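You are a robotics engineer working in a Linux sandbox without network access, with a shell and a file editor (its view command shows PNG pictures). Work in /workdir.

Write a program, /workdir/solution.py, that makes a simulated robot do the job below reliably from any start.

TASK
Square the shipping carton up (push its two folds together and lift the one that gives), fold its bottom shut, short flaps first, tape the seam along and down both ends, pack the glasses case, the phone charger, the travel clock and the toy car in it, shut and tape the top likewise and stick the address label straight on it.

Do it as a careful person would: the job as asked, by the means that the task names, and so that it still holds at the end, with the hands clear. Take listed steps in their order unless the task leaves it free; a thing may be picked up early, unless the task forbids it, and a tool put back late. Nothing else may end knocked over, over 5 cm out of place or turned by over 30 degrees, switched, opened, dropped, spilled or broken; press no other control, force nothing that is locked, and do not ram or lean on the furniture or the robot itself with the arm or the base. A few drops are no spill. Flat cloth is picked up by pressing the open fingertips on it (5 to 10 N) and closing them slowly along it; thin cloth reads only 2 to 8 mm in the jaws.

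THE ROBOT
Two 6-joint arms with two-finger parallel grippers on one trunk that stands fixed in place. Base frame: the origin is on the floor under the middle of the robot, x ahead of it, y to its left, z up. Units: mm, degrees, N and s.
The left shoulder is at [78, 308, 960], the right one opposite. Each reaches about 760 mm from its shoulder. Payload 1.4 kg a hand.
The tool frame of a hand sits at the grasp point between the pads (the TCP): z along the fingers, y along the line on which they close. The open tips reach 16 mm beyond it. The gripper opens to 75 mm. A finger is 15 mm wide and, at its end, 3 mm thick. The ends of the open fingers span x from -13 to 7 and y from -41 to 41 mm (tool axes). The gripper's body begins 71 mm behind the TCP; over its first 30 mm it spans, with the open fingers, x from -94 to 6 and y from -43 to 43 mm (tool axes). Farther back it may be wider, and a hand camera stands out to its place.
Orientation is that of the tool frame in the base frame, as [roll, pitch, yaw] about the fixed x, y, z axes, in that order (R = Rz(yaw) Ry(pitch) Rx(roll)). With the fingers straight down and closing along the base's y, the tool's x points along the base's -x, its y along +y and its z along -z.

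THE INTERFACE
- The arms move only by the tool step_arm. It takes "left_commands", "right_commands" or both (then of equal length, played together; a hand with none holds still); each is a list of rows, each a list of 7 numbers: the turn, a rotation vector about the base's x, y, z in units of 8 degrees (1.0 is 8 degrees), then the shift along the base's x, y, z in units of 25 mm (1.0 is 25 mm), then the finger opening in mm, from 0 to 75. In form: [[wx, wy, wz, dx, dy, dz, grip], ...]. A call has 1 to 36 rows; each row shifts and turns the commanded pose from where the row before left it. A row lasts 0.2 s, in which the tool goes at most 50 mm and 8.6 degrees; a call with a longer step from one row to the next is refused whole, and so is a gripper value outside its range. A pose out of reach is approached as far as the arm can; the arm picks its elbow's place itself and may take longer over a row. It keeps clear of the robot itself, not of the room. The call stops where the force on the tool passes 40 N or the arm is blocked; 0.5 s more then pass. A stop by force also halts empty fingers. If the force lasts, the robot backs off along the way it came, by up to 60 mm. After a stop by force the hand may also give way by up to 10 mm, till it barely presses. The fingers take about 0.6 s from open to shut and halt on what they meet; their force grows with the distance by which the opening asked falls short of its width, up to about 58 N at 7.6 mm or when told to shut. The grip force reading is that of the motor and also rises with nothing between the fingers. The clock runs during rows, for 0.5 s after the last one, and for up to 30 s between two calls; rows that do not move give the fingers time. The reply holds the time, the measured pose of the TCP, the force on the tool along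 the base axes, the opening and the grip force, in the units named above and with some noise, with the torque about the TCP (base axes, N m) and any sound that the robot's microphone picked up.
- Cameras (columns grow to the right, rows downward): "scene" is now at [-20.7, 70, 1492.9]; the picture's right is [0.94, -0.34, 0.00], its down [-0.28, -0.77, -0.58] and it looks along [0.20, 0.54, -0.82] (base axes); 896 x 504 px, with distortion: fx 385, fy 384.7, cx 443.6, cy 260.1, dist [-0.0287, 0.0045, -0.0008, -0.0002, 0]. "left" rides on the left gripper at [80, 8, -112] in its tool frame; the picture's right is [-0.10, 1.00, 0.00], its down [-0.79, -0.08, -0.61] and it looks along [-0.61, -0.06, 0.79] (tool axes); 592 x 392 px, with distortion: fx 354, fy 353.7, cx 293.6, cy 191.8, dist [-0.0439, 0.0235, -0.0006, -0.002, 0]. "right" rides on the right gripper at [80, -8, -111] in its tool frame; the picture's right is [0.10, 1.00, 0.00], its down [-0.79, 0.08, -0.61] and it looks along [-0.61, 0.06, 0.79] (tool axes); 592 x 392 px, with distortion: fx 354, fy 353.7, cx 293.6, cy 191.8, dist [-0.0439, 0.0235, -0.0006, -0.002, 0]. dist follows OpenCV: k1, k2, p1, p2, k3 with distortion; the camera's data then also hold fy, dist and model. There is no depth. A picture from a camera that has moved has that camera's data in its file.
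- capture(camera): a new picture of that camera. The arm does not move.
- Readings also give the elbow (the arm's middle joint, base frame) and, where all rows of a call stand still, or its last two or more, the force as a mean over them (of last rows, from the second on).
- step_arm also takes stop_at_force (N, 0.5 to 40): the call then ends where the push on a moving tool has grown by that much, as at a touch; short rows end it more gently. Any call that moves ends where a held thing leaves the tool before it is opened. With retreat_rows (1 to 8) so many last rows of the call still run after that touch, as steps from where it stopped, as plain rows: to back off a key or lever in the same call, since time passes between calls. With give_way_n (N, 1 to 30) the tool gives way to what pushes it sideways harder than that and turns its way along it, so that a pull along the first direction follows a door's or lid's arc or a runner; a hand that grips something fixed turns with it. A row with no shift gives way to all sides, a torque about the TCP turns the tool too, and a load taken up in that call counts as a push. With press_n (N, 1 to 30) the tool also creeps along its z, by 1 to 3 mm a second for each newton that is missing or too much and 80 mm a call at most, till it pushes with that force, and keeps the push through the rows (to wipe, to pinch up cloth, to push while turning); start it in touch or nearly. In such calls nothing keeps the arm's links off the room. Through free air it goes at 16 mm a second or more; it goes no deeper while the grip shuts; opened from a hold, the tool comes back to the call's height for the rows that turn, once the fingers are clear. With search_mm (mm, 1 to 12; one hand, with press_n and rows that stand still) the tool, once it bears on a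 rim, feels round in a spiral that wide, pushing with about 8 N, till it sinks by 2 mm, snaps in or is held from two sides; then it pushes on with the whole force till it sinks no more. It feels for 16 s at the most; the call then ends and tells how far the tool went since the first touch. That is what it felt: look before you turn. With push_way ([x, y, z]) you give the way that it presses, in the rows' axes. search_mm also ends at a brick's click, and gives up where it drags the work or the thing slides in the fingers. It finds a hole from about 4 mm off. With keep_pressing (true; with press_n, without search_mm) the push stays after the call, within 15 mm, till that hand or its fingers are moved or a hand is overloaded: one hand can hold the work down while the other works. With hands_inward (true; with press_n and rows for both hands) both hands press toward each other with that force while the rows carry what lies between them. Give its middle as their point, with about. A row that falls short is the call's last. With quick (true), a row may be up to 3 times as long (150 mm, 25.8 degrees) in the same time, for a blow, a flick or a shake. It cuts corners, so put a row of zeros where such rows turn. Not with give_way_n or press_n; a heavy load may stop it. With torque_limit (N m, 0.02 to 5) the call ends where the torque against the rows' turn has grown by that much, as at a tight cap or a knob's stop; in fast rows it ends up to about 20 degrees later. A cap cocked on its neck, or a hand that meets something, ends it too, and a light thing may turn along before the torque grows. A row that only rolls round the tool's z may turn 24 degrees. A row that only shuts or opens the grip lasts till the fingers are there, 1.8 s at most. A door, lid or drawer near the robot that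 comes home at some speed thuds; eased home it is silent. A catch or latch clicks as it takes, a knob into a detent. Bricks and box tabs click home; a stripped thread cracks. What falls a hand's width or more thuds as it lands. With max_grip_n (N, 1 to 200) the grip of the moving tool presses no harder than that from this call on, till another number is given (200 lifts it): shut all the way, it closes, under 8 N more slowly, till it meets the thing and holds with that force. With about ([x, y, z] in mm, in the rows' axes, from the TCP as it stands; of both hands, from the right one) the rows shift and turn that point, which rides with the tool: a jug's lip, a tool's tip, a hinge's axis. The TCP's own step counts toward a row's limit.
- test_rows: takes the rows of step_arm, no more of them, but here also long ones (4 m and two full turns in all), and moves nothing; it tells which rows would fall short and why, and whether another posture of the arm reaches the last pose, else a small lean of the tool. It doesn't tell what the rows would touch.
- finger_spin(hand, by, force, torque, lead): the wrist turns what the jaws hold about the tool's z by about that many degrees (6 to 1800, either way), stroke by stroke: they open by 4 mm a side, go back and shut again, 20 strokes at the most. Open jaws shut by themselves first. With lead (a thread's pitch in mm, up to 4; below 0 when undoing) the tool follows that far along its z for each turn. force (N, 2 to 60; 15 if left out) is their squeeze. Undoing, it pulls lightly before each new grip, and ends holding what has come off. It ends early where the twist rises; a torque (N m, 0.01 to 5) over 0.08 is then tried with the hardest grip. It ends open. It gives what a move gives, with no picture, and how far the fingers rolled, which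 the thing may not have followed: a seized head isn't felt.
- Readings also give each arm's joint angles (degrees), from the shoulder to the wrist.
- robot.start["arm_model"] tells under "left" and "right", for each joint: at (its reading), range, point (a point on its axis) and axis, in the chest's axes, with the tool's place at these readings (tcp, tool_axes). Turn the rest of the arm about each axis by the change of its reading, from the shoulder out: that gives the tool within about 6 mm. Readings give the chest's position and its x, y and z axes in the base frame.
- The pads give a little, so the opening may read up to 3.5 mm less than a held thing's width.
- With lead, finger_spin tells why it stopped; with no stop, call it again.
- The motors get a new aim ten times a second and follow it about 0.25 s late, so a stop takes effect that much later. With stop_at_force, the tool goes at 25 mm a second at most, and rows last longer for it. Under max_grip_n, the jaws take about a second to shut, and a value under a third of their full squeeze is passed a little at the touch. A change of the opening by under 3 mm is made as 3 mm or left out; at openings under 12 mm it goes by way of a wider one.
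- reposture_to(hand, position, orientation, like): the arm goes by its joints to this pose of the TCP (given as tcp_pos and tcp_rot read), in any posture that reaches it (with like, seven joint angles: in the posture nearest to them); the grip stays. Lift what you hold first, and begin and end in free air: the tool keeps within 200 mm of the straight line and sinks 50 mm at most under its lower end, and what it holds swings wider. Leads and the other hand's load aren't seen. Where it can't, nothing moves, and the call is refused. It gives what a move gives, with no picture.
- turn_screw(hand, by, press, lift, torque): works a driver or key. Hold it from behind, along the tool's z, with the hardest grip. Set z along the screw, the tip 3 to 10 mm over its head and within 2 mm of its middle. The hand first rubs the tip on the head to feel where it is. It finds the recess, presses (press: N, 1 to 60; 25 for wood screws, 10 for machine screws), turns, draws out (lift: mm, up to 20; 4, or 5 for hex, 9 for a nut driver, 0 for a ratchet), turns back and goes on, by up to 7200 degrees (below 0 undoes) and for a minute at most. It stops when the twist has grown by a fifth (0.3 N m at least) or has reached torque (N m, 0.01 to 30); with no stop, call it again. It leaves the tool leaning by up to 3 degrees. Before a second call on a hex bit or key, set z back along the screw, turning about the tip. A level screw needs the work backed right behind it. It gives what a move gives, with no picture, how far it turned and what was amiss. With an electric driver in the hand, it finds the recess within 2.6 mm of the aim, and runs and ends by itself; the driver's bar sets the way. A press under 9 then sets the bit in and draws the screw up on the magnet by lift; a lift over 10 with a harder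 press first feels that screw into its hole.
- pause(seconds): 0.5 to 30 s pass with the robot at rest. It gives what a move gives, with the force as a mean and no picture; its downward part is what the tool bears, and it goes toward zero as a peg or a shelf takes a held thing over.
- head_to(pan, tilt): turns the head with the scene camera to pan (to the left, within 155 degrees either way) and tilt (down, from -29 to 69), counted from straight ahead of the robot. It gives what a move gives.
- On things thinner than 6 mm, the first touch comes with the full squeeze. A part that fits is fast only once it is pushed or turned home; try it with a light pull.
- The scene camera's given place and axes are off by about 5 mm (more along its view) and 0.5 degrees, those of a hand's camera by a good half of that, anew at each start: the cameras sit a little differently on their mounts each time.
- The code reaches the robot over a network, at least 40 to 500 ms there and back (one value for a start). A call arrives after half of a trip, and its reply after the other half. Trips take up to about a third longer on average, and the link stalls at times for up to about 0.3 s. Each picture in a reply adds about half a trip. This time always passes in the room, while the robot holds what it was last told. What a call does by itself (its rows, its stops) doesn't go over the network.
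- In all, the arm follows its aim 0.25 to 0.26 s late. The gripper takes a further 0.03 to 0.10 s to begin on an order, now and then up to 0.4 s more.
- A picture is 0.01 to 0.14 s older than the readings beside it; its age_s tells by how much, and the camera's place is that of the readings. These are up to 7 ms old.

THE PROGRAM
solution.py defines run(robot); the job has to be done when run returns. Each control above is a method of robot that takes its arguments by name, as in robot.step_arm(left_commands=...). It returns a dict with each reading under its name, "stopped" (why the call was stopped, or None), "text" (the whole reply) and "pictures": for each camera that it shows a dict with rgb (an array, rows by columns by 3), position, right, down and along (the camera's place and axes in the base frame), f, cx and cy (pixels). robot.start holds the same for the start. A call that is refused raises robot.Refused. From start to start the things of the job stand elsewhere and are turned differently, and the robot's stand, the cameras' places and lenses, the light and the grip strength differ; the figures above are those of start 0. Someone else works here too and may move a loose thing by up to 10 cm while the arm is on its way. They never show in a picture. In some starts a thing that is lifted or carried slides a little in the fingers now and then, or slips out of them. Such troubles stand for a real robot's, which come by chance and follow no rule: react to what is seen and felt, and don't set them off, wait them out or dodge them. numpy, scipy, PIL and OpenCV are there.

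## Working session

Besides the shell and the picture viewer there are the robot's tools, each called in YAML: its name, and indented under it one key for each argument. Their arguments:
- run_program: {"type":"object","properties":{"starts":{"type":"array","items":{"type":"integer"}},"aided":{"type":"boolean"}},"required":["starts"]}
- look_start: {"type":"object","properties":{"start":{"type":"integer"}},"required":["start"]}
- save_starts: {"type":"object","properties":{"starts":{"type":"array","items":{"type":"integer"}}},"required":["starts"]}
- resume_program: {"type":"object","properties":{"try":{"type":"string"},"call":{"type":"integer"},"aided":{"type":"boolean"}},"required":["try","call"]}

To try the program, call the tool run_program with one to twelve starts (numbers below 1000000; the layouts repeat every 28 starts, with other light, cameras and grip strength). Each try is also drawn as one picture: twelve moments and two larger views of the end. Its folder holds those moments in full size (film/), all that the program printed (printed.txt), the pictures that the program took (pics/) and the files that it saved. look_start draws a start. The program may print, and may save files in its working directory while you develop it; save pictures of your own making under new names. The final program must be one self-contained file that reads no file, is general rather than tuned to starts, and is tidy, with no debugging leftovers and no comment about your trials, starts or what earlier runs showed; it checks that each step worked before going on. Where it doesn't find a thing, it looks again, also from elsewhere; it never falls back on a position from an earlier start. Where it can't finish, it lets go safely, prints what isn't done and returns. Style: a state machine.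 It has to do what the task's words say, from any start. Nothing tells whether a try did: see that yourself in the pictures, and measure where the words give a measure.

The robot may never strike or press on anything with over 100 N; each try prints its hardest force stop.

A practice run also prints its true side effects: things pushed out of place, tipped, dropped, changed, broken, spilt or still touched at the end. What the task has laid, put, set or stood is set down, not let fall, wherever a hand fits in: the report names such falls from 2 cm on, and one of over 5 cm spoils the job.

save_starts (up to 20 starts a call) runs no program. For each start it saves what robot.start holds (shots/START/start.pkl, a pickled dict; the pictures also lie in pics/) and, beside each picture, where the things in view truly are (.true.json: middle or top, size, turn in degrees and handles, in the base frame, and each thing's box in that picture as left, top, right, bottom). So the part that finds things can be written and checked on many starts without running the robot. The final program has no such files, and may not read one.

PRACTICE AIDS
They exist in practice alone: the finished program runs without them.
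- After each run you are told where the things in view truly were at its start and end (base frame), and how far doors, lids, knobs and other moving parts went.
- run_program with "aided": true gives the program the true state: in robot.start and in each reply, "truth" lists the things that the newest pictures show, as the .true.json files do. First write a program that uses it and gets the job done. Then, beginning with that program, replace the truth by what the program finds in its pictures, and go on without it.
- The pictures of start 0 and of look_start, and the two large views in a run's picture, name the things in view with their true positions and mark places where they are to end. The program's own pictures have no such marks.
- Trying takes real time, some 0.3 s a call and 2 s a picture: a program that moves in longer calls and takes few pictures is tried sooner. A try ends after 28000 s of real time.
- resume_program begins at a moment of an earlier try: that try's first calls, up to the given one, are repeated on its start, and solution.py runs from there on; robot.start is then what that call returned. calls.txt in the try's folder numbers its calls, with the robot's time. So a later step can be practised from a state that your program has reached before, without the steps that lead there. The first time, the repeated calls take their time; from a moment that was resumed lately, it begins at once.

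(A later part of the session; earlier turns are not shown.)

```bash
cd /workdir && cat src/c_plan.py src/f_moves.py
```

```text
# ---------------------------------------------------------------- planning

AMPLE, SCANT = 25.0, 6.0                         # room beyond which more is no better, and the least that will do
# How much nearer than the forearm each ball may come to the work: the fingertips touch it.
LEEWAY = np.r_[np.repeat((99, 99, 22, 17, 15, 14, 14, 14), 2), [12] * (len(HAND_BALLS) + 2), [0] * 7]


class Ways:
    """The paths that a hand may take: a function of some numbers, and the lowest, best and highest of each."""

    def __init__(self, path, *ranges, load=None):
        self.path, self.load = path, load
        self.low, self.best, self.high = np.array(ranges, float).T

    def draw(self, rng, about, spread, count=300):
        reach = (self.high - self.low) * spread
        low, high = np.maximum(self.low, about - reach), np.minimum(self.high, about + reach)
        return np.vstack([about, rng.uniform(low, high, (count, len(about)))])

    def oddness(self, numbers):
        return 16 * (((numbers - self.best) / (self.high - self.low + 1e-9)) ** 2).sum(axis=1)


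@dataclass
class Choice:
    """One of a hand's ways, and the room that it leaves to joint limits, obstacles and the other arm."""
    ways: Ways
    numbers: np.ndarray
    room: float = -1e3
    merit: float = -1e3
    balls: np.ndarray = None

    @property
    def aims(self):
        return self.ways.path(*self.numbers)


def choose(arm, ways, numbers, obstacles, other):
    """The best of some ways, given the other arm's balls at each aim of its path."""
    aims = ways.path(*numbers.T[..., None])
    q = np.stack([np.broadcast_to(arm.joints(aim), (len(numbers), 6)) for aim in aims], axis=1)
    room = np.minimum((q - Q_LOW) * (3, 3, 0.9, 3, 3, 3), (Q_HIGH - q) * 3).min(axis=(1, 2), initial=AMPLE)
    kept = np.argsort(-np.minimum(room + AMPLE * (np.arange(len(room)) == 0), 12), kind='stable')[:50]
    numbers, q, room = numbers[kept], q[kept], room[kept]
    balls = []
    for k, aim in enumerate(aims):
        balls.append(arm.balls(q[:, k], aim.grip, ways.load))
        near = (aim.near + TABLE).gaps(balls[-1][:, :len(LEEWAY)]) + LEEWAY
        room = np.minimum(room, np.minimum(near.min(axis=1), obstacles.gaps(balls[-1]).min(axis=1)))
    balls = np.stack(balls, axis=1)
    if other is not None:
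        room = np.minimum(room, gaps_between(balls, other).min(axis=(1, 2)) - 6)
    merit = room - ways.oddness(numbers)
    best = merit.argmax()
    return Choice(ways, numbers[best], room[best], merit[best], balls[best])


def plan(body, obstacles, ways, spreads=(1, 1, 0.3, 0.1)):
    """A choice for each hand that has ways; the hands choose in turn, ever nearer to their last choice."""
    rng = np.random.default_rng(0)
    chosen = {hand: Choice(ways[hand], ways[hand].best) for hand in ways}
    for spread, hand in itertools.product(spreads, ways):
        idle = body.arms[OTHER[hand]]
        other = chosen[idle.hand].balls if idle.hand in ways else idle.balls(idle.q)
        numbers = ways[hand].draw(rng, chosen[hand].numbers, spread)
        chosen[hand] = choose(body.arms[hand], ways[hand], numbers, obstacles, other)
    return chosen


def least(chosen, measure='room'):
    return min(getattr(choice, measure) for choice in chosen.values())
# ---------------------------------------------------------------- how the hands may do each step
# Each function here gives, for one or both hands, the ways among which the planner chooses.

SQUEEZE = 11.0                                   # with which the hands carry the carton between them
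SHARES = (0, 0.25, 0.5, 0.75, 1)                 # the stages of a way along which the carton is taken
# The leading fingertip's way in creasing a short flap: inside the hinge, below it, and the jaws' opening.
DEEP_CREASE = (42, 25, 60), (32, 42, 40), (27, 44, 30)
SHALLOW_CREASE = (44, 18, 66), (42, 28, 58), (40, 33, 52)
GUN_HOLD, GUN_ROLLER = vec(-55, -17, 29), vec(143, -52, 29)
GUN_BALLS = np.array([(*vec(35, 8, 29) + 30 * heading(angle), 30) for angle in range(0, 360, 60)]
                     + [(143, -52, z, 13) for z in (13, 29, 45)] + [(125, -30, 13, 14), (125, -30, 45, 14), (100, -25, 29, 26)]
                     + [(x, -17, 29, 17) for x in range(-140, -20, 25)] + [(x, -48, 3, 6) for x in range(-30, 120, 36)], float)


def dragging(carton, goal):
    """Both hands press on the flat carton and slide it."""
    def path(side, apart, across, lean, toward, roll):
        R = axes(leaning(heading(toward), lean), heading(toward + roll))
        spot = X * -side * apart + Y * across + Z * 11
        begin, end = (at.centre + times(at.R, spot) for at in (carton, goal))
        pull = 3 * (end - begin) / (norm(end - begin)[..., None] + 10)
        return [Aim(point, rot(Z, at.yaw - carton.yaw) @ R, TIP, push, 0)
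                for at, point, push in ((carton, begin + Z * 35, NONE), (carton, begin, Z * -6), (goal, end, pull - Z * 6),
                                        (goal, end, Z * -2), (goal, end + Z * 35, NONE))]

    return {hand: Ways(partial(path, SIDE[hand]), (80, 120, 150), (-35, 0, 35), (0, 0, 40), (-70, 0, 70),
                       (90, 180, 270)) for hand in HANDS}


def pin(carton, lean, depth, aside):
    """Shut fingertips on the strip of the flat carton's lower layer that shows in front of the short flap."""
    u, v, _ = carton.R.T
    point = carton.flap(3).point(0, FLAP - depth, -BOARD / 2, 15)
    return Aim(point, axes(leaning(v, lean) + u * sin(aside), -u), TIP, grip=0)


def on_fold(carton, corner, lean, aside):
    """An open hand's lower fingertip behind the right fold, when the walls have opened so far."""
    u, v, _ = carton.R.T
    foot = carton.point((LENGTH - WIDTH * cos(carton.corner)) / 2, -28, 2)
    out = (WIDTH - 3) * cos(corner) + max(0, corner - 60) * 0.25
    up = WIDTH * sin(corner) - min(corner / 4, 13)
    return Aim(foot + u * out + Z * up, axes(leaning(-u, lean) + v * sin(aside), -v), TIP - Y * 38, grip=75)


def squaring(carton):
    """The left hand holds the lower layer down, the right pushes its fold toward the other and lifts it."""
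    u, v, _ = carton.R.T

    def opened(corner):
        return replace(carton, corner=corner).moved(u * WIDTH / 2 * (cos(corner) - cos(carton.corner))).blocks

    def left(lean, aside):
        return [pin(carton, 28, -20, aside), pin(carton, 28, 5, aside).by(near=opened(22)), pin(carton, lean, -20, aside),
                *(pin(carton, lean, lean / 4, aside).by(near=opened(corner)) for corner in (50, 90, 135))]

    def right(*lean):
        return [on_fold(carton, 0, *lean).by(u * 20), on_fold(carton, 22, *lean), on_fold(carton, 0, *lean),
                *(on_fold(carton, corner, *lean) for corner in (50, 90, 150))]

    return {'left': Ways(left, (32, 46, 55), (-5, 0, 35)), 'right': Ways(right, (18, 25, 40), (-10, 0, 40))}


def carrying(carton, goal):
    """The jaws stand astride the near corners, and the outer pads hold the closed carton by its ends."""
    def path(side, inward, pitch, face):
        def hold(share, off=0.0):
            held = carton.on_way(goal, share)
            (middle, frame), across = held.frame, held.flap(side).inward
            ahead = frame[:, 1] * cos(pitch) - frame[:, 2] * sin(pitch)
            R = axes(ahead * cos(inward) + across * sin(inward), cross(ahead, across) * np.sign(face))
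            depth = np.clip(75 * sin(inward) * cos(pitch) - 14, 20, 42)
            point = middle - across * (LENGTH / 2 + BOARD + off) + frame @ Z * 10 + frame[:, 1] * (depth - WIDTH / 2 - BOARD)
            return Aim(point, R, TIP + Y * 37.5 * np.sign(face), across * (0 if off else SQUEEZE), 75, held.blocks)

        return [hold(0, 25).by(carton.R[:, 1] * -45), hold(0, 20), hold(0, 3), *map(hold, SHARES), hold(1, 3),
                hold(1, 20), hold(1, 20).by(Z * 60)]

    return {hand: Ways(partial(path, side), (28, 45, 65), (-15, 5, 45), (-1, 0.01, 1))
            for hand, side in zip(HANDS, (2, 0))}


def means_of_moving(carton, goal):
    """The holds by which the carton can be taken to a goal."""
    if carton.corner < 25:
        return [dragging(carton, goal)]
    if carton.lying:
        return [pinching(carton, goal, **{hand: 1}) for hand in HANDS]
    pairs = [(left, right) for left, right in ((2, 0), (1, 3), (3, 1)) if max(carton.upper[left % 2::2]) < 15]
    return [pinching(carton, goal, left=left, right=right) for left, right in pairs] or [carrying(carton, goal)]


def pinching(carton, goal, **sides):
    """Each hand pinches the open flap on a side; so they take the carton to its goal."""
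    def path(side, along, slant, face, first_bend, last_bend):
        def hold(share, grip, back=0.0):
            held = carton.on_way(goal, share)
            flap, bend = held.flap(side), first_bend + (last_bend - first_bend) * share
            R = axes(flap.along * sin(slant) - flap.radial(bend) * cos(slant), flap.along * np.sign(face))
            return Aim(flap.point(bend, 58 + back, 0, along), R, grip=grip, near=held.blocks if grip else Blocks())

        return [hold(0, 56, 55), hold(0, 56), *(hold(share, 0) for share in SHARES), hold(1, 36), hold(1, 36, 55)]

    spread, bend = (45, 14) if goal.lying != carton.lying else (30, 5)
    return {hand: Ways(partial(path, side), (-spread, 0, spread), (-55, 0, 55), (-1, 0.01, 1), *[(-bend, 0, bend)] * 2)
            for hand, side in sides.items()}


def with_flaps(carton, **angles):
    """The carton with its upper flaps at these angles: short and long, or far and near for one long flap."""
    names = (('short',), ('far', 'long'), ('short',), ('near', 'long'))
    return replace(carton, upper=tuple(next((angles[name] for name in own if name in angles), old)
                                       for own, old in zip(names, carton.upper)))


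def folding_short(carton, shallow=None):
    """An open hand's leading finger folds a short flap in; astride the wall, the jaws then crease it beyond flat."""
    near = with_flaps(carton, short=170).blocks

    def path(side, into, across, face):
        flap = carton.flap(side)
        closing = flap.radial(90 - into)
        z = times(rot(closing, across), flap.radial(180 - into))
        R = axes(z, cross(closing * np.sign(face), z))

        def tip(point, push=NONE, grip=75):
            return Aim(point, R, TIP + Y * np.sign(face) * grip / 2, push, grip, near)

        crease = SHALLOW_CREASE if side == shallow else DEEP_CREASE
        return [tip(flap.point(0, 58, 32)),
                *(tip(flap.point(angle, 58 - angle / 12, 6), flap.normal(angle) * -3.5) for angle in (0, 30, 60, 90)),
                *(tip(flap.point(90, inside, -below), Z * -4, grip) for inside, below, grip in crease),
                tip(flap.point(90, 42, -25), grip=64), tip(flap.point(90, 45, 30)), tip(flap.point(90, -30, 45))]

    return {hand: Ways(partial(path, side), (0, 12, 22), (-50, 0, 50), (-1, 0.01, 1))
            for hand, side in zip(HANDS, (2, 0))}


def folding_long(carton, along=0.0):
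    """Shut fingertips fold a long flap down; it takes most force where it rides up on the short flaps."""
    shut = with_flaps(carton, short=90, long=90).blocks

    def path(side, into, across, roll):
        flap = carton.flap(side)
        R = axes(leaning(flap.inward, into) + flap.along * np.tan(np.radians(across)), heading(roll))
        return [Aim(flap.point(angle, 60, off) + carton.R[:, 0] * along, R, TIP, flap.normal(angle) * -force, 0,
                    shut + Blocks(flap.block(angle)))
                for angle, off, force in ((0, 30, 0), (0, 6, 4), (15, 6, 6), (33, 6, 10), (48, 6, 8), (68, 6, 7), (89, 6, 7))]

    return {hand: Ways(partial(path, side), (0, 25, 50), (-45, 0, 45), (0, 180, 360))
            for hand, side in zip(HANDS, (1, 3))}


class GunGrip:
    """The tape gun in the left hand, whose fingers slant along the handle toward the roller."""

    def __init__(self, slant):
        self.tool = axes(leaning(X, slant), -X)

    def in_tool(self, point):
        return times(np.swapaxes(self.tool, -1, -2), point - GUN_HOLD)

    def lying(self, gun):
        return Aim(gun.point(*GUN_HOLD), gun.R @ self.tool)

    def rolling(self, point, ahead, lean, push=NONE):
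        """With the roller's middle at a point, and the handle leaning ahead from the upright."""
        down = leaning(-ahead, lean)
        across = cross(Z, ahead)
        gun = np.stack(np.broadcast_arrays(down, cross(across, down), across), axis=-1)
        return Aim(point, gun @ self.tool, self.in_tool(GUN_ROLLER), push, 0)

    @property
    def load(self):
        return Load(5.4, self.in_tool(vec(25, -2, 29)), np.c_[self.in_tool(GUN_BALLS[:, :3]), GUN_BALLS[:, 3]])


def on_seam(carton, along, up):
    return carton.frame[0] + carton.R @ vec(along, 0, LONG_HINGE + BOARD / 2 + up)


def holding_shut(carton, along, lean, toward, face):
    """Open fingertips bring both long flaps down, one on either side of the seam."""
    way = heading(carton.yaw + toward)
    R = axes(leaning(way, lean), way * -np.sign(face))
    return [Aim(on_seam(carton, 0, up) + carton.R[:, 0] * along, R, TIP, Z * -force, grip, with_flaps(carton, long=angle).blocks)
            for up, grip, force, angle in ((62, 75, 0, 50), (30, 72, 6, 60), (15, 60, 12, 75), (3, 50, 17, 90))]


def taping(carton, grip):
    """The roller goes up the far end, along the seam and down the near end, while the other hand holds the flaps."""
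    ahead = -carton.R[:, 0]

    def gun(lean):
        return [grip.rolling(on_seam(carton, along, up), ahead, tilt + 0 * lean)
                for along, up, tilt in ((150, -45, lean), (126, -45, lean), (126, 20, lean), (80, 12, lean))]

    def gun2(lean):
        return [grip.rolling(on_seam(carton, along, up), ahead, tilt + 0 * lean)
                for along, up, tilt in ((-126, 12, 56), (-126, -48, 56), (-130, -48, 33))]
    return {'left': Ways(lambda lean: gun(lean) + gun2(lean), (15, 35, 47), load=grip.load),
            'right': Ways(lambda *n: (lambda h: [h[-1]] * 4 + [h[0].by(carton.R[:, 0] * 170)] * 3)(holding_shut(carton, *n)), (-98, -85, -50), (45, 65, 80), (0, 35, 55), (1, 1, 1))}
```

```bash
cd /workdir && cat src/g_job.py src/z_run.py
```

```text
# ---------------------------------------------------------------- the job

CAMERA_AT = vec(80, 0, -112)                     # in the tool's axes
CLEAR_SIGHT = unit(vec(-0.38, 0, 0.92))          # where a hand camera looks past the fingers


class Job:
    """The state machine. Each state looks, acts, checks what came of it and returns the next state."""

    def __init__(self, robot):
        self.robot = robot
        self.body = Body(robot)
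        self.eyes = Eyes(robot, self.body)
        self.things = {}

    def obstacles(self, *spared):
        return sum((thing.bulk for name, thing in self.things.items() if name not in spared), TRUNK)

    def plan(self, ways, *spared):
        chosen = plan(self.body, self.obstacles('carton', *spared), ways)
        if least(chosen) < SCANT:
            raise Setback('the hands have no room')
        return chosen

    def best_spot(self, ways_at, margin, *spared):
        """Where the carton leaves the hands most room for a step; it stays where it is if that will do."""
        carton, table, obstacles = self.things['carton'], self.things['table'], self.obstacles('carton', *spared)
        rng = np.random.default_rng(0)
        outline = replace(carton, centre=NONE, yaw=0).blocks.balls(40)

        def merit(spot, to_beat):
            balls = carried(outline, spot.centre, spot.R)
            on_top = ((balls[:, :3] - table.centre) @ table.R[:, 1]).min() + SHAPES['table'].half[0, 1] + 45
            room = min(obstacles.gaps(balls).min() - margin, on_top, AMPLE)
            effort = norm(spot.centre - carton.centre) / 60 + abs(spot.yaw - carton.yaw) / 25 + 4 * (spot is not carton)
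            if room - effort > max(to_beat, -10):
                return min(room, least(plan(self.body, obstacles, ways_at(spot), (1, 0.3)), 'merit')) - effort
            return -1e3

        best = (merit(carton, -1e3), carton)
        for spread in [None] * 500 + list(np.geomspace(40, 6, 60)):
            if spread:
                spot = best[1].moved(vec(*rng.normal(0, spread, 2), 0), rng.normal(0, spread / 3))
            else:
                spot = replace(carton, centre=on_table(rng.uniform((340, -200), (600, 280))), yaw=rng.uniform(-140, 0))
            best = max(best, (merit(spot, best[0]), spot), key=lambda pair: pair[0])
        return best[1]

    def approach(self, **aims):
        for hand, aim in aims.items():
            self.body.arms[hand].grip = aim.grip
        self.body.travel(self.obstacles(), **aims)
        self.body.settle(*aims, tolerance=2)

    def perform(self, ways, step=8.0):
        """Plan a step, bring the hands to its beginning and lead them through it."""
        paths = {hand: choice.aims for hand, choice in self.plan(ways).items()}
        self.approach(**{hand: path[0] for hand, path in paths.items()})
        self.body.go(step=step, turn=4, **{hand: path[1:] for hand, path in paths.items()})

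    def find_carton(self, expected=None):
        """Look at the carton: first where it should be, then ever more widely and in other attitudes."""
        before = self.things['carton']
        self.things['carton'] = expected = expected or before
        self.park()
        view = self.eyes.view()
        for guesses, radius, turn in (([expected], 36, 12), ([expected, before], 100, 42), ([expected, before], 200, 90)):
            carton, share = max((match_carton(view, guess, radius, turn) for guess in guesses), key=lambda fit: fit[1])
            if share > 0.62:
                self.things['carton'] = carton
                return carton
        raise Setback('the carton is not to be seen')

    def shift_carton(self, goal):
        carton = self.things['carton']
        means = [dragging] if carton.corner < 25 else [partial(carrying, side=0), partial(carrying, side=3)]
        for share in (1, 0.6, 0.3):
            part = carton.moved((goal.centre - carton.centre) * share, (goal.yaw - carton.yaw) * share)
            room, ways = max(((least(plan(self.body, self.obstacles('carton'), ways)), ways)
                              for ways in (way(carton, part) for way in means)), key=lambda pair: pair[0])
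            if room >= SCANT:
                self.perform(ways)
                return self.find_carton(part)
        raise Setback('the hands have no room to shift the carton')

    def make_room(self, ways_at, *spared, margin=0.0):
        """Shift the carton, if need be, to where the hands have room for a step; tell where it is then."""
        carton = self.things['carton']
        for enough in (15, 11, 8, SCANT):
            if least(plan(self.body, self.obstacles('carton', *spared), ways_at(carton))) >= enough and \
                    self.obstacles('carton', *spared).gaps(carton.blocks.balls()).min() >= enough + margin - 8:
                break
            goal = self.best_spot(ways_at, margin, *spared)
            if goal is carton:
                break
            carton = self.shift_carton(goal)
        return carton

    def park(self, *hands, posture=PARKED):
        self.body.travel(self.obstacles(), **{hand: self.body.arms[hand].posture(posture) for hand in hands or HANDS})

    def viewpoints(self, hand, target, distances, tilt):
        """Free postures in which a hand's camera looks at a point."""
        arm, rng, postures = self.body.arms[hand], np.random.default_rng(0), []
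        for _ in range(500):
            R = rot(heading(rng.uniform(0, 360)), rng.uniform(0, tilt)) @ axes(-Z, heading(rng.uniform(0, 360)))
            R = R @ axes(CLEAR_SIGHT, X).T
            postures.append(arm.joints(Aim(target, R, CAMERA_AT + CLEAR_SIGHT * rng.uniform(*distances))))
        postures = np.array(postures)
        free = self.body.clearance(self.obstacles(), **{hand: postures}).min(axis=1) > 40
        return postures[free & (joint_room(postures) > 8)]

    def look_round(self):
        self.robot.head_to(pan=self.robot.start['head pan, tilt'][0], tilt=52)
        self.park()
        view = self.eyes.view()
        self.things = {name: thing for name, (score, thing) in survey(view).items()}
        return self.calibrate

    def calibrate(self):
        carton, shots = self.things['carton'], [('scene', self.eyes.raw('scene'))]
        for hand in HANDS:
            postures, chosen = self.viewpoints(hand, carton.centre, (250, 370), 45), []
            for _ in range(10):
                unlike = [norm((postures - q) * (1, 1, 1, 1, 1.5, 0.6)) for q in chosen or [postures.mean(axis=0)]]
                chosen.append(postures[np.min(unlike, axis=0).argmax()])
            for q in sorted(chosen, key=lambda q: q[5]):
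                self.body.travel(self.obstacles(), **{hand: self.body.arms[hand].posture(q)})
                shots.append((hand, self.eyes.raw(hand)))
            self.park(hand)
        self.things['carton'], shares = self.eyes.calibrate(shots, carton)
        view = self.eyes.view()
        for name in self.things.keys() - {'carton'}:
            thing = self.things[name]
            self.things[name] = search(view, thing, CUES[name](view), [thing.centre], 30, thing.yaw + vec(-2, 0, 2), 3)[1]
        return self.square_up

    def square_up(self):
        carton, body = self.make_room(squaring), self.body
        chosen = self.plan(squaring(carton))
        (lean, aside), stance = chosen['left'].numbers, chosen['right'].numbers
        u, v, _ = carton.R.T

        def hold_down(lean, depth):
            before = pin(carton, lean, -14, aside)
            body.reach(left=before.by(Z * 12))
            level = body.feel(-Z, left=before.by(-Z * BOARD))['left'] + Z * 3.3
            body.reach(left=before.by(level), tolerance=0.9)
            body.reach(left=pin(carton, lean, depth, aside).by(level), step=5, tolerance=0.9)
            body.go(left=body.left.aim.by(-Z * 3, push=v * 2 - Z * 13))

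        def swing(corners, force):
            body.go(step=7, right=[on_fold(carton, corner, *stance).by(level, push=force * (Z * cos(corner) / 4 - u))
                                   for corner in corners])

        beside = on_fold(carton, 0, *stance).by(u * 18)
        self.approach(left=pin(carton, 28, -20, aside).by(Z * 35), right=beside.by(Z * 35))
        level = body.feel(-Z, right=beside.by(-Z * 2))['right'] + Z
        body.reach(right=beside.by(level))
        if carton.corner < 5:
            hold_down(28, 5)
            swing((0, 5, 15, 22), 4)
            swing((12, 5, 0), 1)
            body.go(right=beside.by(level))
            body.go(left=body.left.aim.by(Z * 5 - v * 5, push=NONE))
        hold_down(lean, lean / 4 + 2)
        swing((0, 5, 15, 30), 4)
        swing(range(45, 91, 15), 2.5)
        swing(range(105, 151, 15), 2.5)
        body.go(right=[on_fold(carton, corner, *stance).by(u * (150 - corner) * 0.4) for corner in range(150, 70, -15)], step=6)
        body.go(left=[body.left.aim.by(Z * 8, push=NONE), pin(carton, 28, -30, aside).by(Z * 25)], step=8)
        self.find_carton(replace(carton, corner=85).moved(-u * WIDTH / 2 * cos(carton.corner)))
        return self.tip_over

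    def tip_over(self):
        carton = self.make_room(tipping)
        self.perform(tipping(carton))
        carton = self.find_carton(replace(carton, corner=90).tipped())
        return self.tip_over if carton.lying else self.pack if any(carton.lower) else self.fold_short_flaps

    def fold_short_flaps(self):
        carton = self.make_room(folding_short)
        self.perform(folding_short(carton))
        self.find_carton(with_flaps(carton, short=84))
        return self.fold_long_flaps

    def fold_long_flaps(self):
        return None
def run(robot):
    job = Job(robot)
    state = job.look_round
    while state:
        state = state()
```

```bash
cd /workdir && cat src/e_things.py
```

```text
# ---------------------------------------------------------------- the things

LENGTH, WIDTH, BOARD, FLAP, SLOT = 220.0, 150.0, 3.7, 76.0, 6.0
LONG_HINGE, SHORT_HINGE = 50.7, 46.8             # from the middle of the walls
LEAFLET_LEAN = 33.0

SHAPES = {
    'table': Blocks(upright((0, 0, -1), (1200, 820, 2))),
    'leaflet': Blocks((rot(X, -LEAFLET_LEAN) @ Z * 148.5, rot(X, -LEAFLET_LEAN), (210, 1, 148.5))),
    'tray': Blocks(upright((0, 0, 13), (240, 200, 2))),
    'feeder': Blocks(upright((0, 10, 37), (120, 100, 74))),
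    'label': Blocks(upright((0, 0, 74.5), (76, 114, 1))),
    'gun': Blocks(upright((-90, -17, 29), (125, 20, 30)),
                  *(upright((35, 8, 29), (108, 21.5, 50), yaw) for yaw in np.arange(0, 180, 22.5))),
    'case': Blocks(upright((0, 0, 22), (145, 54, 22)), upright((0, 0, 22), (133, 42, 36))),
    'charger': Blocks(upright((0, 0, 31), (30, 42, 2))),
    'clock': Blocks(upright((0, 0, 32), (56, 28, 56))),
    'car': Blocks(upright((0, 0, 20), (30, 76, 16)), upright((0, 0, 34), (28, 34, 14))),
}
# What is in the arms' way, where that is more; nothing is known of the room on either side of the table.
BULK = {
    'table': Blocks(upright((-700, -200, 0), (200, 1600, 2000)), upright((700, -200, 0), (200, 1600, 2000))),
    'tray': Blocks(upright((0, 0, 7), (240, 200, 14))),
    'gun': SHAPES['gun'] + Blocks(upright((115, -30, 29), (82, 70, 58)), upright((35, -5, 29), (130, 90, 58))),
    'charger': Blocks(upright((0, 0, 18), (30, 42, 28))),
}
CUES = {'carton': brownness, 'table': colour, 'leaflet': whiteness, 'tray': colour, 'feeder': darkness,
        'label': whiteness, 'gun': brownness, 'case': leather, 'charger': whiteness, 'clock': tealness, 'car': redness}
GOODS = ('case', 'car', 'clock', 'charger')


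@dataclass
class Thing:
    """A rigid thing on the table."""
    name: str
    centre: np.ndarray
    yaw: float = 0.0

    @cached_property
    def R(self):
        return rot(Z, self.yaw)

    @property
    def blocks(self):
        return SHAPES[self.name].placed(self.centre, self.R)

    @property
    def bulk(self):
        return BULK[self.name].placed(self.centre, self.R) if self.name in BULK else self.blocks

    def point(self, *local):
        return self.centre + self.R @ local

    def moved(self, shift, turn=0.0):
        return replace(self, centre=self.centre + shift, yaw=self.yaw + turn)


@dataclass
class Flap:
    """The hinge of a flap: its middle, the ways along it, into the carton and up the open flap, and its length."""
    hinge: np.ndarray
    along: np.ndarray
    inward: np.ndarray
    up: np.ndarray
    length: float

    def radial(self, angle):
        return self.up * cos(angle) + self.inward * sin(angle)

    def normal(self, angle):
        """The way that the flap's outer face looks."""
        return self.radial(angle - 90)

    def point(self, angle, radius, off=0.0, along=0.0):
        return self.hinge + self.radial(angle) * radius + self.normal(angle) * off + self.along * along

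    def block(self, angle):
        return (self.point(angle, FLAP / 2), np.transpose([self.along, self.normal(angle), self.radial(angle)]),
                (self.length / 2, BOARD / 2, FLAP / 2))


@dataclass
class Carton(Thing):
    """The carton. Its centre is the spot of the table under its middle, and its x runs along its length.

    Its walls make the angle corner with each other. Its sides count from the end at +x to the left;
    upper and lower hold their flaps' angles. A lying carton's upper flaps point to its -y.
    """
    lying: bool = True
    corner: float = 2.0
    upper: tuple = (0, 0, 0, 0)
    lower: tuple = (0, 0, 0, 0)

    @cached_property
    def frame(self):
        """The middle of the walls, and axes with z toward the upper flaps."""
        if self.lying:
            return self.centre + Z * (BOARD + WIDTH / 2 * sin(self.corner)), self.R @ rot(X, 90)
        return self.centre + Z * (LONG_HINGE + (BOARD / 2 if any(self.lower) else FLAP)), self.R

    def flap(self, side, end=1):
        middle, R = self.frame
        length, width = R[:, 0] * LENGTH, R @ heading(self.corner) * WIDTH
        out, along = ((length, width), (width, -length), (-length, -width), (-width, length))[side]
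        inward, up = cross(R[:, 2], unit(along)), R[:, 2] * end
        hinge = middle + out / 2 - inward * BOARD / 2 + up * (LONG_HINGE if side % 2 else SHORT_HINGE)
        return Flap(hinge, unit(along), inward, up, norm(along) - SLOT)

    @cached_property
    def blocks(self):
        blocks = []
        for side in range(4):
            upper, lower = self.flap(side), self.flap(side, -1)
            blocks += [upper.block(self.upper[side]), lower.block(self.lower[side]),
                       ((upper.hinge + lower.hinge) / 2, np.transpose([upper.along, upper.inward, upper.up]),
                        ((upper.length + SLOT) / 2, BOARD / 2, norm(upper.hinge - lower.hinge) / 2))]
        return Blocks(*blocks)

    @property
    def slack(self):
        """Whether the walls are up, but free to swing out of square."""
        return self.corner > 10 and not any(self.lower) and min(self.upper) < 80

    def with_flap(self, side, angle):
        return replace(self, upper=(*self.upper[:side], angle, *self.upper[side + 1:]))

    def tipped(self):
        """The carton after a quarter turn that takes its top to its +y."""
        if self.lying:
            return replace(self, lying=False)
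        upper, lower = (tuple(angles[side] for side in (0, 3, 2, 1)) for angles in (self.lower, self.upper))
        return replace(self, lying=True, upper=upper, lower=lower, corner=180 - self.corner)

    def on_way(self, goal, share, lift=0.0):
        """The carton in the hands, part of the way to a goal that may be a quarter turn on."""
        tips = goal.lying != self.lying
        held = replace(self, corner=self.corner + (goal.corner - self.corner) * share * (not tips))
        turn = rot(Z, (goal.yaw - self.yaw) * share) @ rot(self.R[:, 0], -90 * share * tips)
        shift = (goal.frame[0] - self.frame[0]) * share + Z * (lift + 55 * sin(180 * share) * tips)
        held.frame = (self.frame[0] + shift, turn @ self.frame[1])
        return held


def on_table(point):
    return vec(point[0], point[1], TABLE_TOP)


def refine(view, thing, cue, reaches=(5, 3, 2), covers=Blocks()):
    """A thing's exact place, from a near guess, and the share of its outline that shows there."""
    def placed(changes):
        return thing.moved(vec(*changes[:2], 0), changes[2])

    spacing = max(3.0, thing.blocks.half.max() / 30)
    changes, shares = fit_edges(lambda changes: [(view, placed(changes).blocks)], [cue], vec(15, 15, 8),
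                                reaches, spacing, covers)
    return placed(changes), shares[0]


def search(view, thing, cue, seeds, radius, yaws, stride=5.0):
    """The best match of a thing near any of the seeds, with its score."""
    score, found = max((scan(view, cue, replace(thing, centre=on_table(seed)), radius, yaws, stride)
                        for seed in seeds), key=lambda match: match[0])
    return score, refine(view, found, cue, (stride + 1, 3, 2))[0]


def match_carton(view, guess, radius, turn):
    """The carton's place and shape near a guess, and the share of its outline that shows there."""
    cue = cardboard(view)
    sprung = [10 < angle < 89.5 for angle in guess.upper]

    def fitted(carton, flaps, reaches):
        def changed(by):
            shaped = replace(carton, corner=carton.corner + by[3], upper=tuple(carton.upper + by[4:]))
            return shaped.moved(vec(*by[:2], 0), by[2])

        spread = vec(15, 15, 8, 10 if carton.slack else 0.001, *(0.001 + flaps * vec(*sprung)))
        changes, shares = fit_edges(lambda by: [(view, changed(by).blocks)], [cue], spread, reaches)
        return changed(changes), shares[0]

    corners = range(18, 125, 14) if guess.slack else [guess.corner]
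    matches = sorted((scan(view, cue, replace(guess, corner=corner), radius, guess.yaw + np.arange(-turn, turn + 1, 6), 9)
                      for corner in corners if abs(corner - guess.corner) < 2.5 * turn), key=lambda match: -match[0])
    carton = max((fitted(match, 0, (8, 5, 3)) for _, match in matches[:3]), key=lambda fit: fit[1])[0]
    for side in (3, 1, 0, 2):
        if sprung[side]:
            carton = max((carton.with_flap(side, angle) for angle in range(-6, 90, 4)),
                         key=lambda other: evidence(view, cue, other.blocks))
    return fitted(carton, 2, (3, 2, 2))


def survey(view):
    """All things on the table as one view shows them, each with the score of its match."""
    found = {}

    def find(thing, seeds, radius, yaws, stride):
        found[thing.name] = search(view, thing, CUES[thing.name](view), seeds, radius, yaws, stride)
        return found[thing.name][1]

    carton = find(Carton('carton', NONE), blobs(view, brownness(view), 750, 300), 48, range(0, 180, 4), 8)
    find(Thing('gun', NONE), blobs(view, redness(view), 790, 110, 3), 56, range(0, 360, 8), 8)
    clock = find(Thing('clock', NONE), blobs(view, tealness(view), 780, 50, 3), 15, range(0, 180, 8), 3)
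    case = find(Thing('case', NONE), [clock.centre], 160, range(0, 180, 6), 5)
    find(Thing('car', NONE), [clock.centre], 160, range(0, 180, 8), 4)
    tray = find(Thing('tray', NONE), [(clock.centre + case.centre) / 2], 45, range(0, 180, 2), 3)
    find(Thing('charger', NONE), [tray.centre], 110, range(0, 180, 10), 4)
    print_closed = cv2.morphologyEx(whiteness(view), cv2.MORPH_CLOSE, np.ones((5, 5)))
    label = find(Thing('label', NONE), blobs(view, print_closed, 815, 80, 12), 20, range(0, 180, 5), 4)
    find(Thing('feeder', NONE), [label.centre], 36, [label.yaw, label.yaw - 180], 4)
    leaflet = find(Thing('leaflet', NONE), [carton.centre + X * 200], 320, range(-150, -30, 3), 8)
    find(Thing('table', NONE), [leaflet.centre], 120, leaflet.yaw + np.arange(-15, 15), 6)
    found['carton'] = found['carton'][0], min((carton, carton.moved(NONE, -180)), key=lambda c: slot_light(view, c))
    return found


def slot_light(view, carton):
    """How light a view is where a flat carton has its two dark slots."""
    slots = [carton.flap(1, end).point(0, radius, BOARD / 2, LENGTH / 2 + aside)
             for end in (1, -1) for radius in range(10, 70, 5) for aside in range(-6, 7)]
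    return sample(whiteness(view), view.project(np.array(slots))).reshape(-1, 13).min(axis=1).mean()
```

```bash
cd /workdir && cat src/d_sight.py
```

```text
# ---------------------------------------------------------------- sight

class View:
    """A picture, its camera's place, and the parts of the robot that hide some of it."""

    def __init__(self, picture, screens):
        self.light = np.log(cv2.GaussianBlur(np.asarray(picture['rgb'], np.float32), (0, 0), 0.7) + 8)
        self.p = vec(*picture['position'])
        self.R = axes(vec(*picture['along']), vec(*picture['right']))
        self.K = np.array([[picture['f'], 0, picture['cx']], [0, picture.get('fy', picture['f']), picture['cy']],
                           [0, 0, 1]], float)
        self.distortion = vec(*picture.get('dist', [0] * 5))
        self.screens = screens[norm(screens[:, :3] - self.p) > 75]

    def moved(self, shift, turn):
        """The same view from a camera shifted and turned; what hides things near the camera goes along."""
        view = copy.copy(self)
        view.p, view.R = self.p + shift, turn @ self.R
        view.screens = carried(self.screens - (*self.p, 0), view.p, turn)
        return view

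    def project(self, points):
        local = (points - self.p) @ self.R
        depth = np.maximum(local[..., 2], 1)
        x, y = local[..., 0] / depth, local[..., 1] / depth
        square = np.minimum(x * x + y * y, 3)
        k1, k2, p1, p2, k3 = self.distortion
        scale = 1 + square * (k1 + square * (k2 + square * k3)) + 2 * np.clip(p1 * y + p2 * x, -0.1, 0.1)
        return np.stack([self.K[0, 0] * (x * scale + p2 * square) + self.K[0, 2],
                         self.K[1, 1] * (y * scale + p1 * square) + self.K[1, 2]], axis=-1)

    def shows(self, points, margin=0.03):
        """Which points are in the picture and not behind the robot."""
        pixels, distance = self.project(points), norm(points - self.p)
        centres = self.screens[:, :3] - self.p
        along = np.clip(unit(points - self.p) @ centres.T, 0, distance[..., None])
        aside = dot(centres, centres) - 2 * along * (unit(points - self.p) @ centres.T) + along ** 2
        hidden = (aside < (self.screens[:, 3] + margin * norm(centres)) ** 2).any(axis=-1)
        return ~hidden & (pixels > 3).all(axis=-1) & (pixels < vec(*self.light.shape[1::-1]) - 4).all(axis=-1)

    def hidden(self):
        """A mask of the pixels that the robot may hide."""
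        mask = np.zeros(self.light.shape[:2], np.uint8)
        for *centre, radius in self.screens:
            ring = axes(centre - self.p, Y)[:, :2] @ [cos(np.arange(0, 360, 30)), sin(np.arange(0, 360, 30))]
            cv2.fillPoly(mask, [self.project(centre + ring.T * (radius + 14)).astype(np.int32)], 1)
        return mask > 0


def sample(image, pixels):
    """An image's values at these pixels, with its channels last."""
    flat = pixels.reshape(-1, pixels.shape[-2], 2).astype(np.float32)
    parts = [cv2.remap(image, flat[k:k + 30000], None, cv2.INTER_LINEAR, borderMode=cv2.BORDER_REPLICATE)
             for k in range(0, len(flat), 30000)]
    return np.concatenate(parts).reshape(pixels.shape[:-1] + (-1,))


def contrast(inside, outside):
    """With one channel, how much higher the inside is; with more, how much it differs."""
    step = inside - outside
    return step[..., 0] if step.shape[-1] == 1 else norm(step)


class Outline:
    """Points on those edges of some blocks that a view shows against something farther off."""

    def __init__(self, view, blocks, spacing, covers=Blocks()):
        index, local, along = blocks.edge_points(spacing)
        points = blocks.world(index, local)
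        rays, distance = unit(points - view.p), norm(points - view.p)
        aside = unit(cross(rays, blocks.world(index, local + along) - points))
        one, other = (blocks.depths(view.p, unit(rays + sign * aside / distance[:, None])) - distance
                      for sign in (0.3, -0.3))
        keep = (np.minimum(one, other) > -4) & (np.minimum(one, other) < 12) & (np.maximum(one, other) > 25)
        keep &= covers.depths(view.p, rays) > distance - 2
        self.index, self.local, self.along = index[keep], local[keep], along[keep]
        self.outward = (aside * np.sign(one - other)[:, None])[keep]

    def points(self, blocks):
        return blocks.world(self.index, self.local)

    def normals(self, view, blocks):
        """The way out of the outline at each point, in the picture."""
        pixels = view.project(self.points(blocks))
        normals = unit(view.project(blocks.world(self.index, self.local + self.along)) - pixels)[:, ::-1] * (1, -1)
        return normals * np.sign(dot(view.project(self.points(blocks) + self.outward) - pixels, normals))[:, None]


def find_edges(cue, pixels, normals, reach):
    """How far along each normal the clearest edge of the cue lies, and how clear it is."""
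    steps = np.arange(-reach - 1.5, reach + 1.6, 0.5)
    profile = sample(cue, pixels[:, None] + normals[:, None] * steps[:, None])
    strength = contrast(profile[:, :-4], profile[:, 4:])
    steps = steps[2:-2]
    best = np.clip((strength * (1 - 0.5 * (steps / (reach + 1)) ** 2)).argmax(axis=1), 1, len(steps) - 2)
    before, peak, after = (strength[np.arange(len(best)), best + k] for k in (-1, 0, 1))
    between = np.clip(0.5 * (before - after) / np.minimum(before - 2 * peak + after, -1e-6), -1, 1)
    return steps[best] + 0.5 * between, peak


def fit_edges(model, cues, spread, reaches, spacing=6.0, covers=Blocks()):
    """The changes to a model that lay its outlines on the cues' edges, and each view's share of points that fit.

    model(changes) gives a view and some blocks for each cue; spread is how large each change may well be.
    """
    changes = np.zeros(len(spread))
    for reach in reaches:
        scene = model(changes)
        outlines = [Outline(view, blocks, spacing, covers) for view, blocks in scene]
        found = []
        for (view, blocks), outline, cue in zip(scene, outlines, cues):
            points, normals = outline.points(blocks), outline.normals(view, blocks)
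            found.append((normals, view.shows(points), *find_edges(cue, view.project(points), normals, reach)))
        normals, shown, offsets, strength = map(np.concatenate, zip(*found))
        places = [dot(normals, np.concatenate([view.project(outline.points(blocks))
                                               for (view, blocks), outline in zip(model(changes + nudge), outlines)]))
                  for nudge in np.vstack([0 * spread, np.diag(0.01 * spread)])]
        slopes = (places[1:] - places[0]).T / (0.01 * spread)
        step, noise = np.zeros(len(spread)), max(0.6, reach / 4)
        for _ in range(6):
            weights = shown * np.clip(2 * strength - 0.6, 0, 1) / (noise ** 2 + (offsets - slopes @ step) ** 2)
            step = np.linalg.solve((slopes.T * weights) @ slopes + np.diag(spread ** -2.0),
                                   (slopes.T * weights) @ offsets - changes / spread ** 2)
        changes = changes + step
    return changes, [(shown & (abs(offsets) < 1.5) & (strength > 0.4)).sum() / max(shown.sum(), 0.25 * len(shown))
                     for _, shown, offsets, strength in found]


def scan(view, cue, thing, radius, yaws, stride=5.0):
    """The place within a radius, and the yaw among those given, at which a thing's outline shows best."""
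    ticks = np.arange(-(radius // stride), radius // stride + 1) * stride
    shifts = np.stack(np.meshgrid(ticks, ticks, [0]), axis=-1).reshape(-1, 1, 3)
    open_view = 1 - view.hidden().astype(np.float32)
    best = (-np.inf, thing)
    for yaw in yaws:
        turned = thing.moved(NONE, yaw - thing.yaw)
        blocks = turned.blocks
        outline = Outline(view, blocks, max(7.0, blocks.half.max() / 8))
        points = outline.points(blocks)
        aside = outline.normals(view, blocks) * (1.2 + 0.6 * stride * view.K[0, 0] / norm(thing.centre - view.p))
        pixels = view.project(points + shifts)
        clear = np.clip(contrast(sample(cue, pixels - aside), sample(cue, pixels + aside)), -0.5, 1.3)
        seen = sample(open_view, pixels)[..., 0]
        scores = dot(np.tanh(clear), seen) / np.maximum(seen.sum(axis=1), 0.75 * len(points))
        if scores.max() > best[0]:
            best = (scores.max(), turned.moved(shifts[scores.argmax(), 0]))
    return best


def evidence(view, cue, blocks):
    """The length of outline that shows where these blocks have it, less the length that does not."""
    outline = Outline(view, blocks, 8.0)
    points = outline.points(blocks)
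    strength = find_edges(cue, view.project(points), outline.normals(view, blocks), 1)[1]
    return 8 * dot(np.tanh(strength) - 0.55, view.shows(points))


def blobs(view, cue, height, size, count=4):
    """The places at some height over the table where the cue stands out most over a patch of this size."""
    grid = np.stack(np.meshgrid(np.arange(-100, 1000, 5.0), np.arange(-900, 900, 5.0), [height]), axis=-1)[:, :, 0]
    pixels = view.project(grid)
    inside = (pixels > 0).all(axis=-1) & (pixels < view.light.shape[1::-1]).all(axis=-1)
    plan = sample(cue, pixels)[..., 0]
    plan = (cv2.GaussianBlur(plan, (0, 0), size / 20) - cv2.GaussianBlur(plan, (0, 0), size / 9)) * inside
    peaks = plan * (plan == cv2.dilate(plan, np.ones((9, 9))))
    return grid.reshape(-1, 3)[np.argsort(-peaks, axis=None)[:count]]


class Eyes:
    """The three cameras, with the faults of their mounts."""

    def __init__(self, robot, body):
        self.robot, self.body = robot, body
        self.faults = {camera: np.zeros(6) for camera in ('scene', *HANDS)}

    def raw(self, camera):
        """A view placed as the robot reads it, with the posture of the arm that carries the camera."""
        picture = self.robot.capture(camera=camera)['pictures'][camera]
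        arms = self.body.arms
        screens = [arm.nominal.balls(arm.q, arm.width) if hand == camera else arm.balls(arm.q)
                   for hand, arm in arms.items()]
        view = View(picture, np.vstack(screens))
        return (view, arms[camera].reading, arms[camera].q) if camera in arms else (view,)

    @staticmethod
    def corrected(faults, chain, view, reading=None, q=None):
        """A raw view, placed where its camera truly was."""
        shift, turn = NONE, np.eye(3)
        if reading:
            p, R = chain.pose(q)
            turn = R @ reading[1].T
            shift = p + turn @ (view.p - reading[0]) - view.p
        view = view.moved(shift, turn)
        view.p, view.R = view.p + view.R @ faults[:3], view.R @ from_rotvec(faults[3:])
        return view

    def view(self, camera='scene'):
        chain = self.body.arms[camera].chain if camera in HANDS else None
        return self.corrected(self.faults[camera], chain, *self.raw(camera))

    def calibrate(self, shots, thing):
        """Find the faults of arms and cameras from raw views of one thing; tell where it is and how each view fits."""
        arm_spread = [1, 0.4, 0.4, 1.3, 1.8, 2.2, 4, 3, 3, 0.6, 0.5, 2.5, 2.5, 3, 0.25, 0.25, 0.2]
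        spread = vec(*arm_spread, *arm_spread, 5, 5, 8, 0.5, 0.5, 0.5, 15, 15, 3)

        def unpack(changes):
            chains = {hand: Chain(hand, changes[k:k + 11]) for hand, k in zip(HANDS, (0, 17))}
            faults = {'left': changes[11:17], 'right': changes[28:34], 'scene': changes[34:40]}
            return chains, faults, thing.moved(vec(*changes[40:42], 0), changes[42])

        def model(changes):
            chains, faults, placed = unpack(changes)
            blocks = placed.blocks
            return [(self.corrected(faults[camera], chains.get(camera), *shot), blocks) for camera, shot in shots]

        cues = [brownness(shot[0]) for _, shot in shots]
        changes, shares = fit_edges(model, cues, spread, (50, 35, 20, 10, 5, 3, 3), spacing=8)
        chains, self.faults, placed = unpack(changes)
        for hand, arm in self.body.arms.items():
            q = arm.joints(arm.aim)
            arm.chain = chains[hand]
            arm.aim = arm.posture(q)
        return placed, shares


# Cues: images in which a thing stands out from its surroundings by about 1.

def brownness(view):
    return (view.light[..., 0] - view.light[..., 2]) / 0.3


def red_tint(view):
    tint = view.light[..., 0] - view.light[..., 1]
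    return tint - np.median(tint)


def redness(view):
    return np.clip(red_tint(view) - 0.25, 0, 0.5) / 0.35


def leather(view):
    tint = cv2.GaussianBlur(red_tint(view), (0, 0), 1)
    near_red = cv2.dilate((tint > 0.6).astype(np.float32), np.ones((7, 7)))
    return np.clip(tint, 0, 0.3) / 0.2 * (1 - near_red)


def tealness(view):
    return np.clip(-red_tint(view), 0, 0.5) / 0.3


def whiteness(view):
    return view.light.min(axis=2) / 0.25


def darkness(view):
    return -view.light[..., 0] / 0.6


def colour(view):
    return view.light / 0.25


def cardboard(view):
    return np.dstack([1.4 * brownness(view), view.light[..., 1] / 0.4])
```

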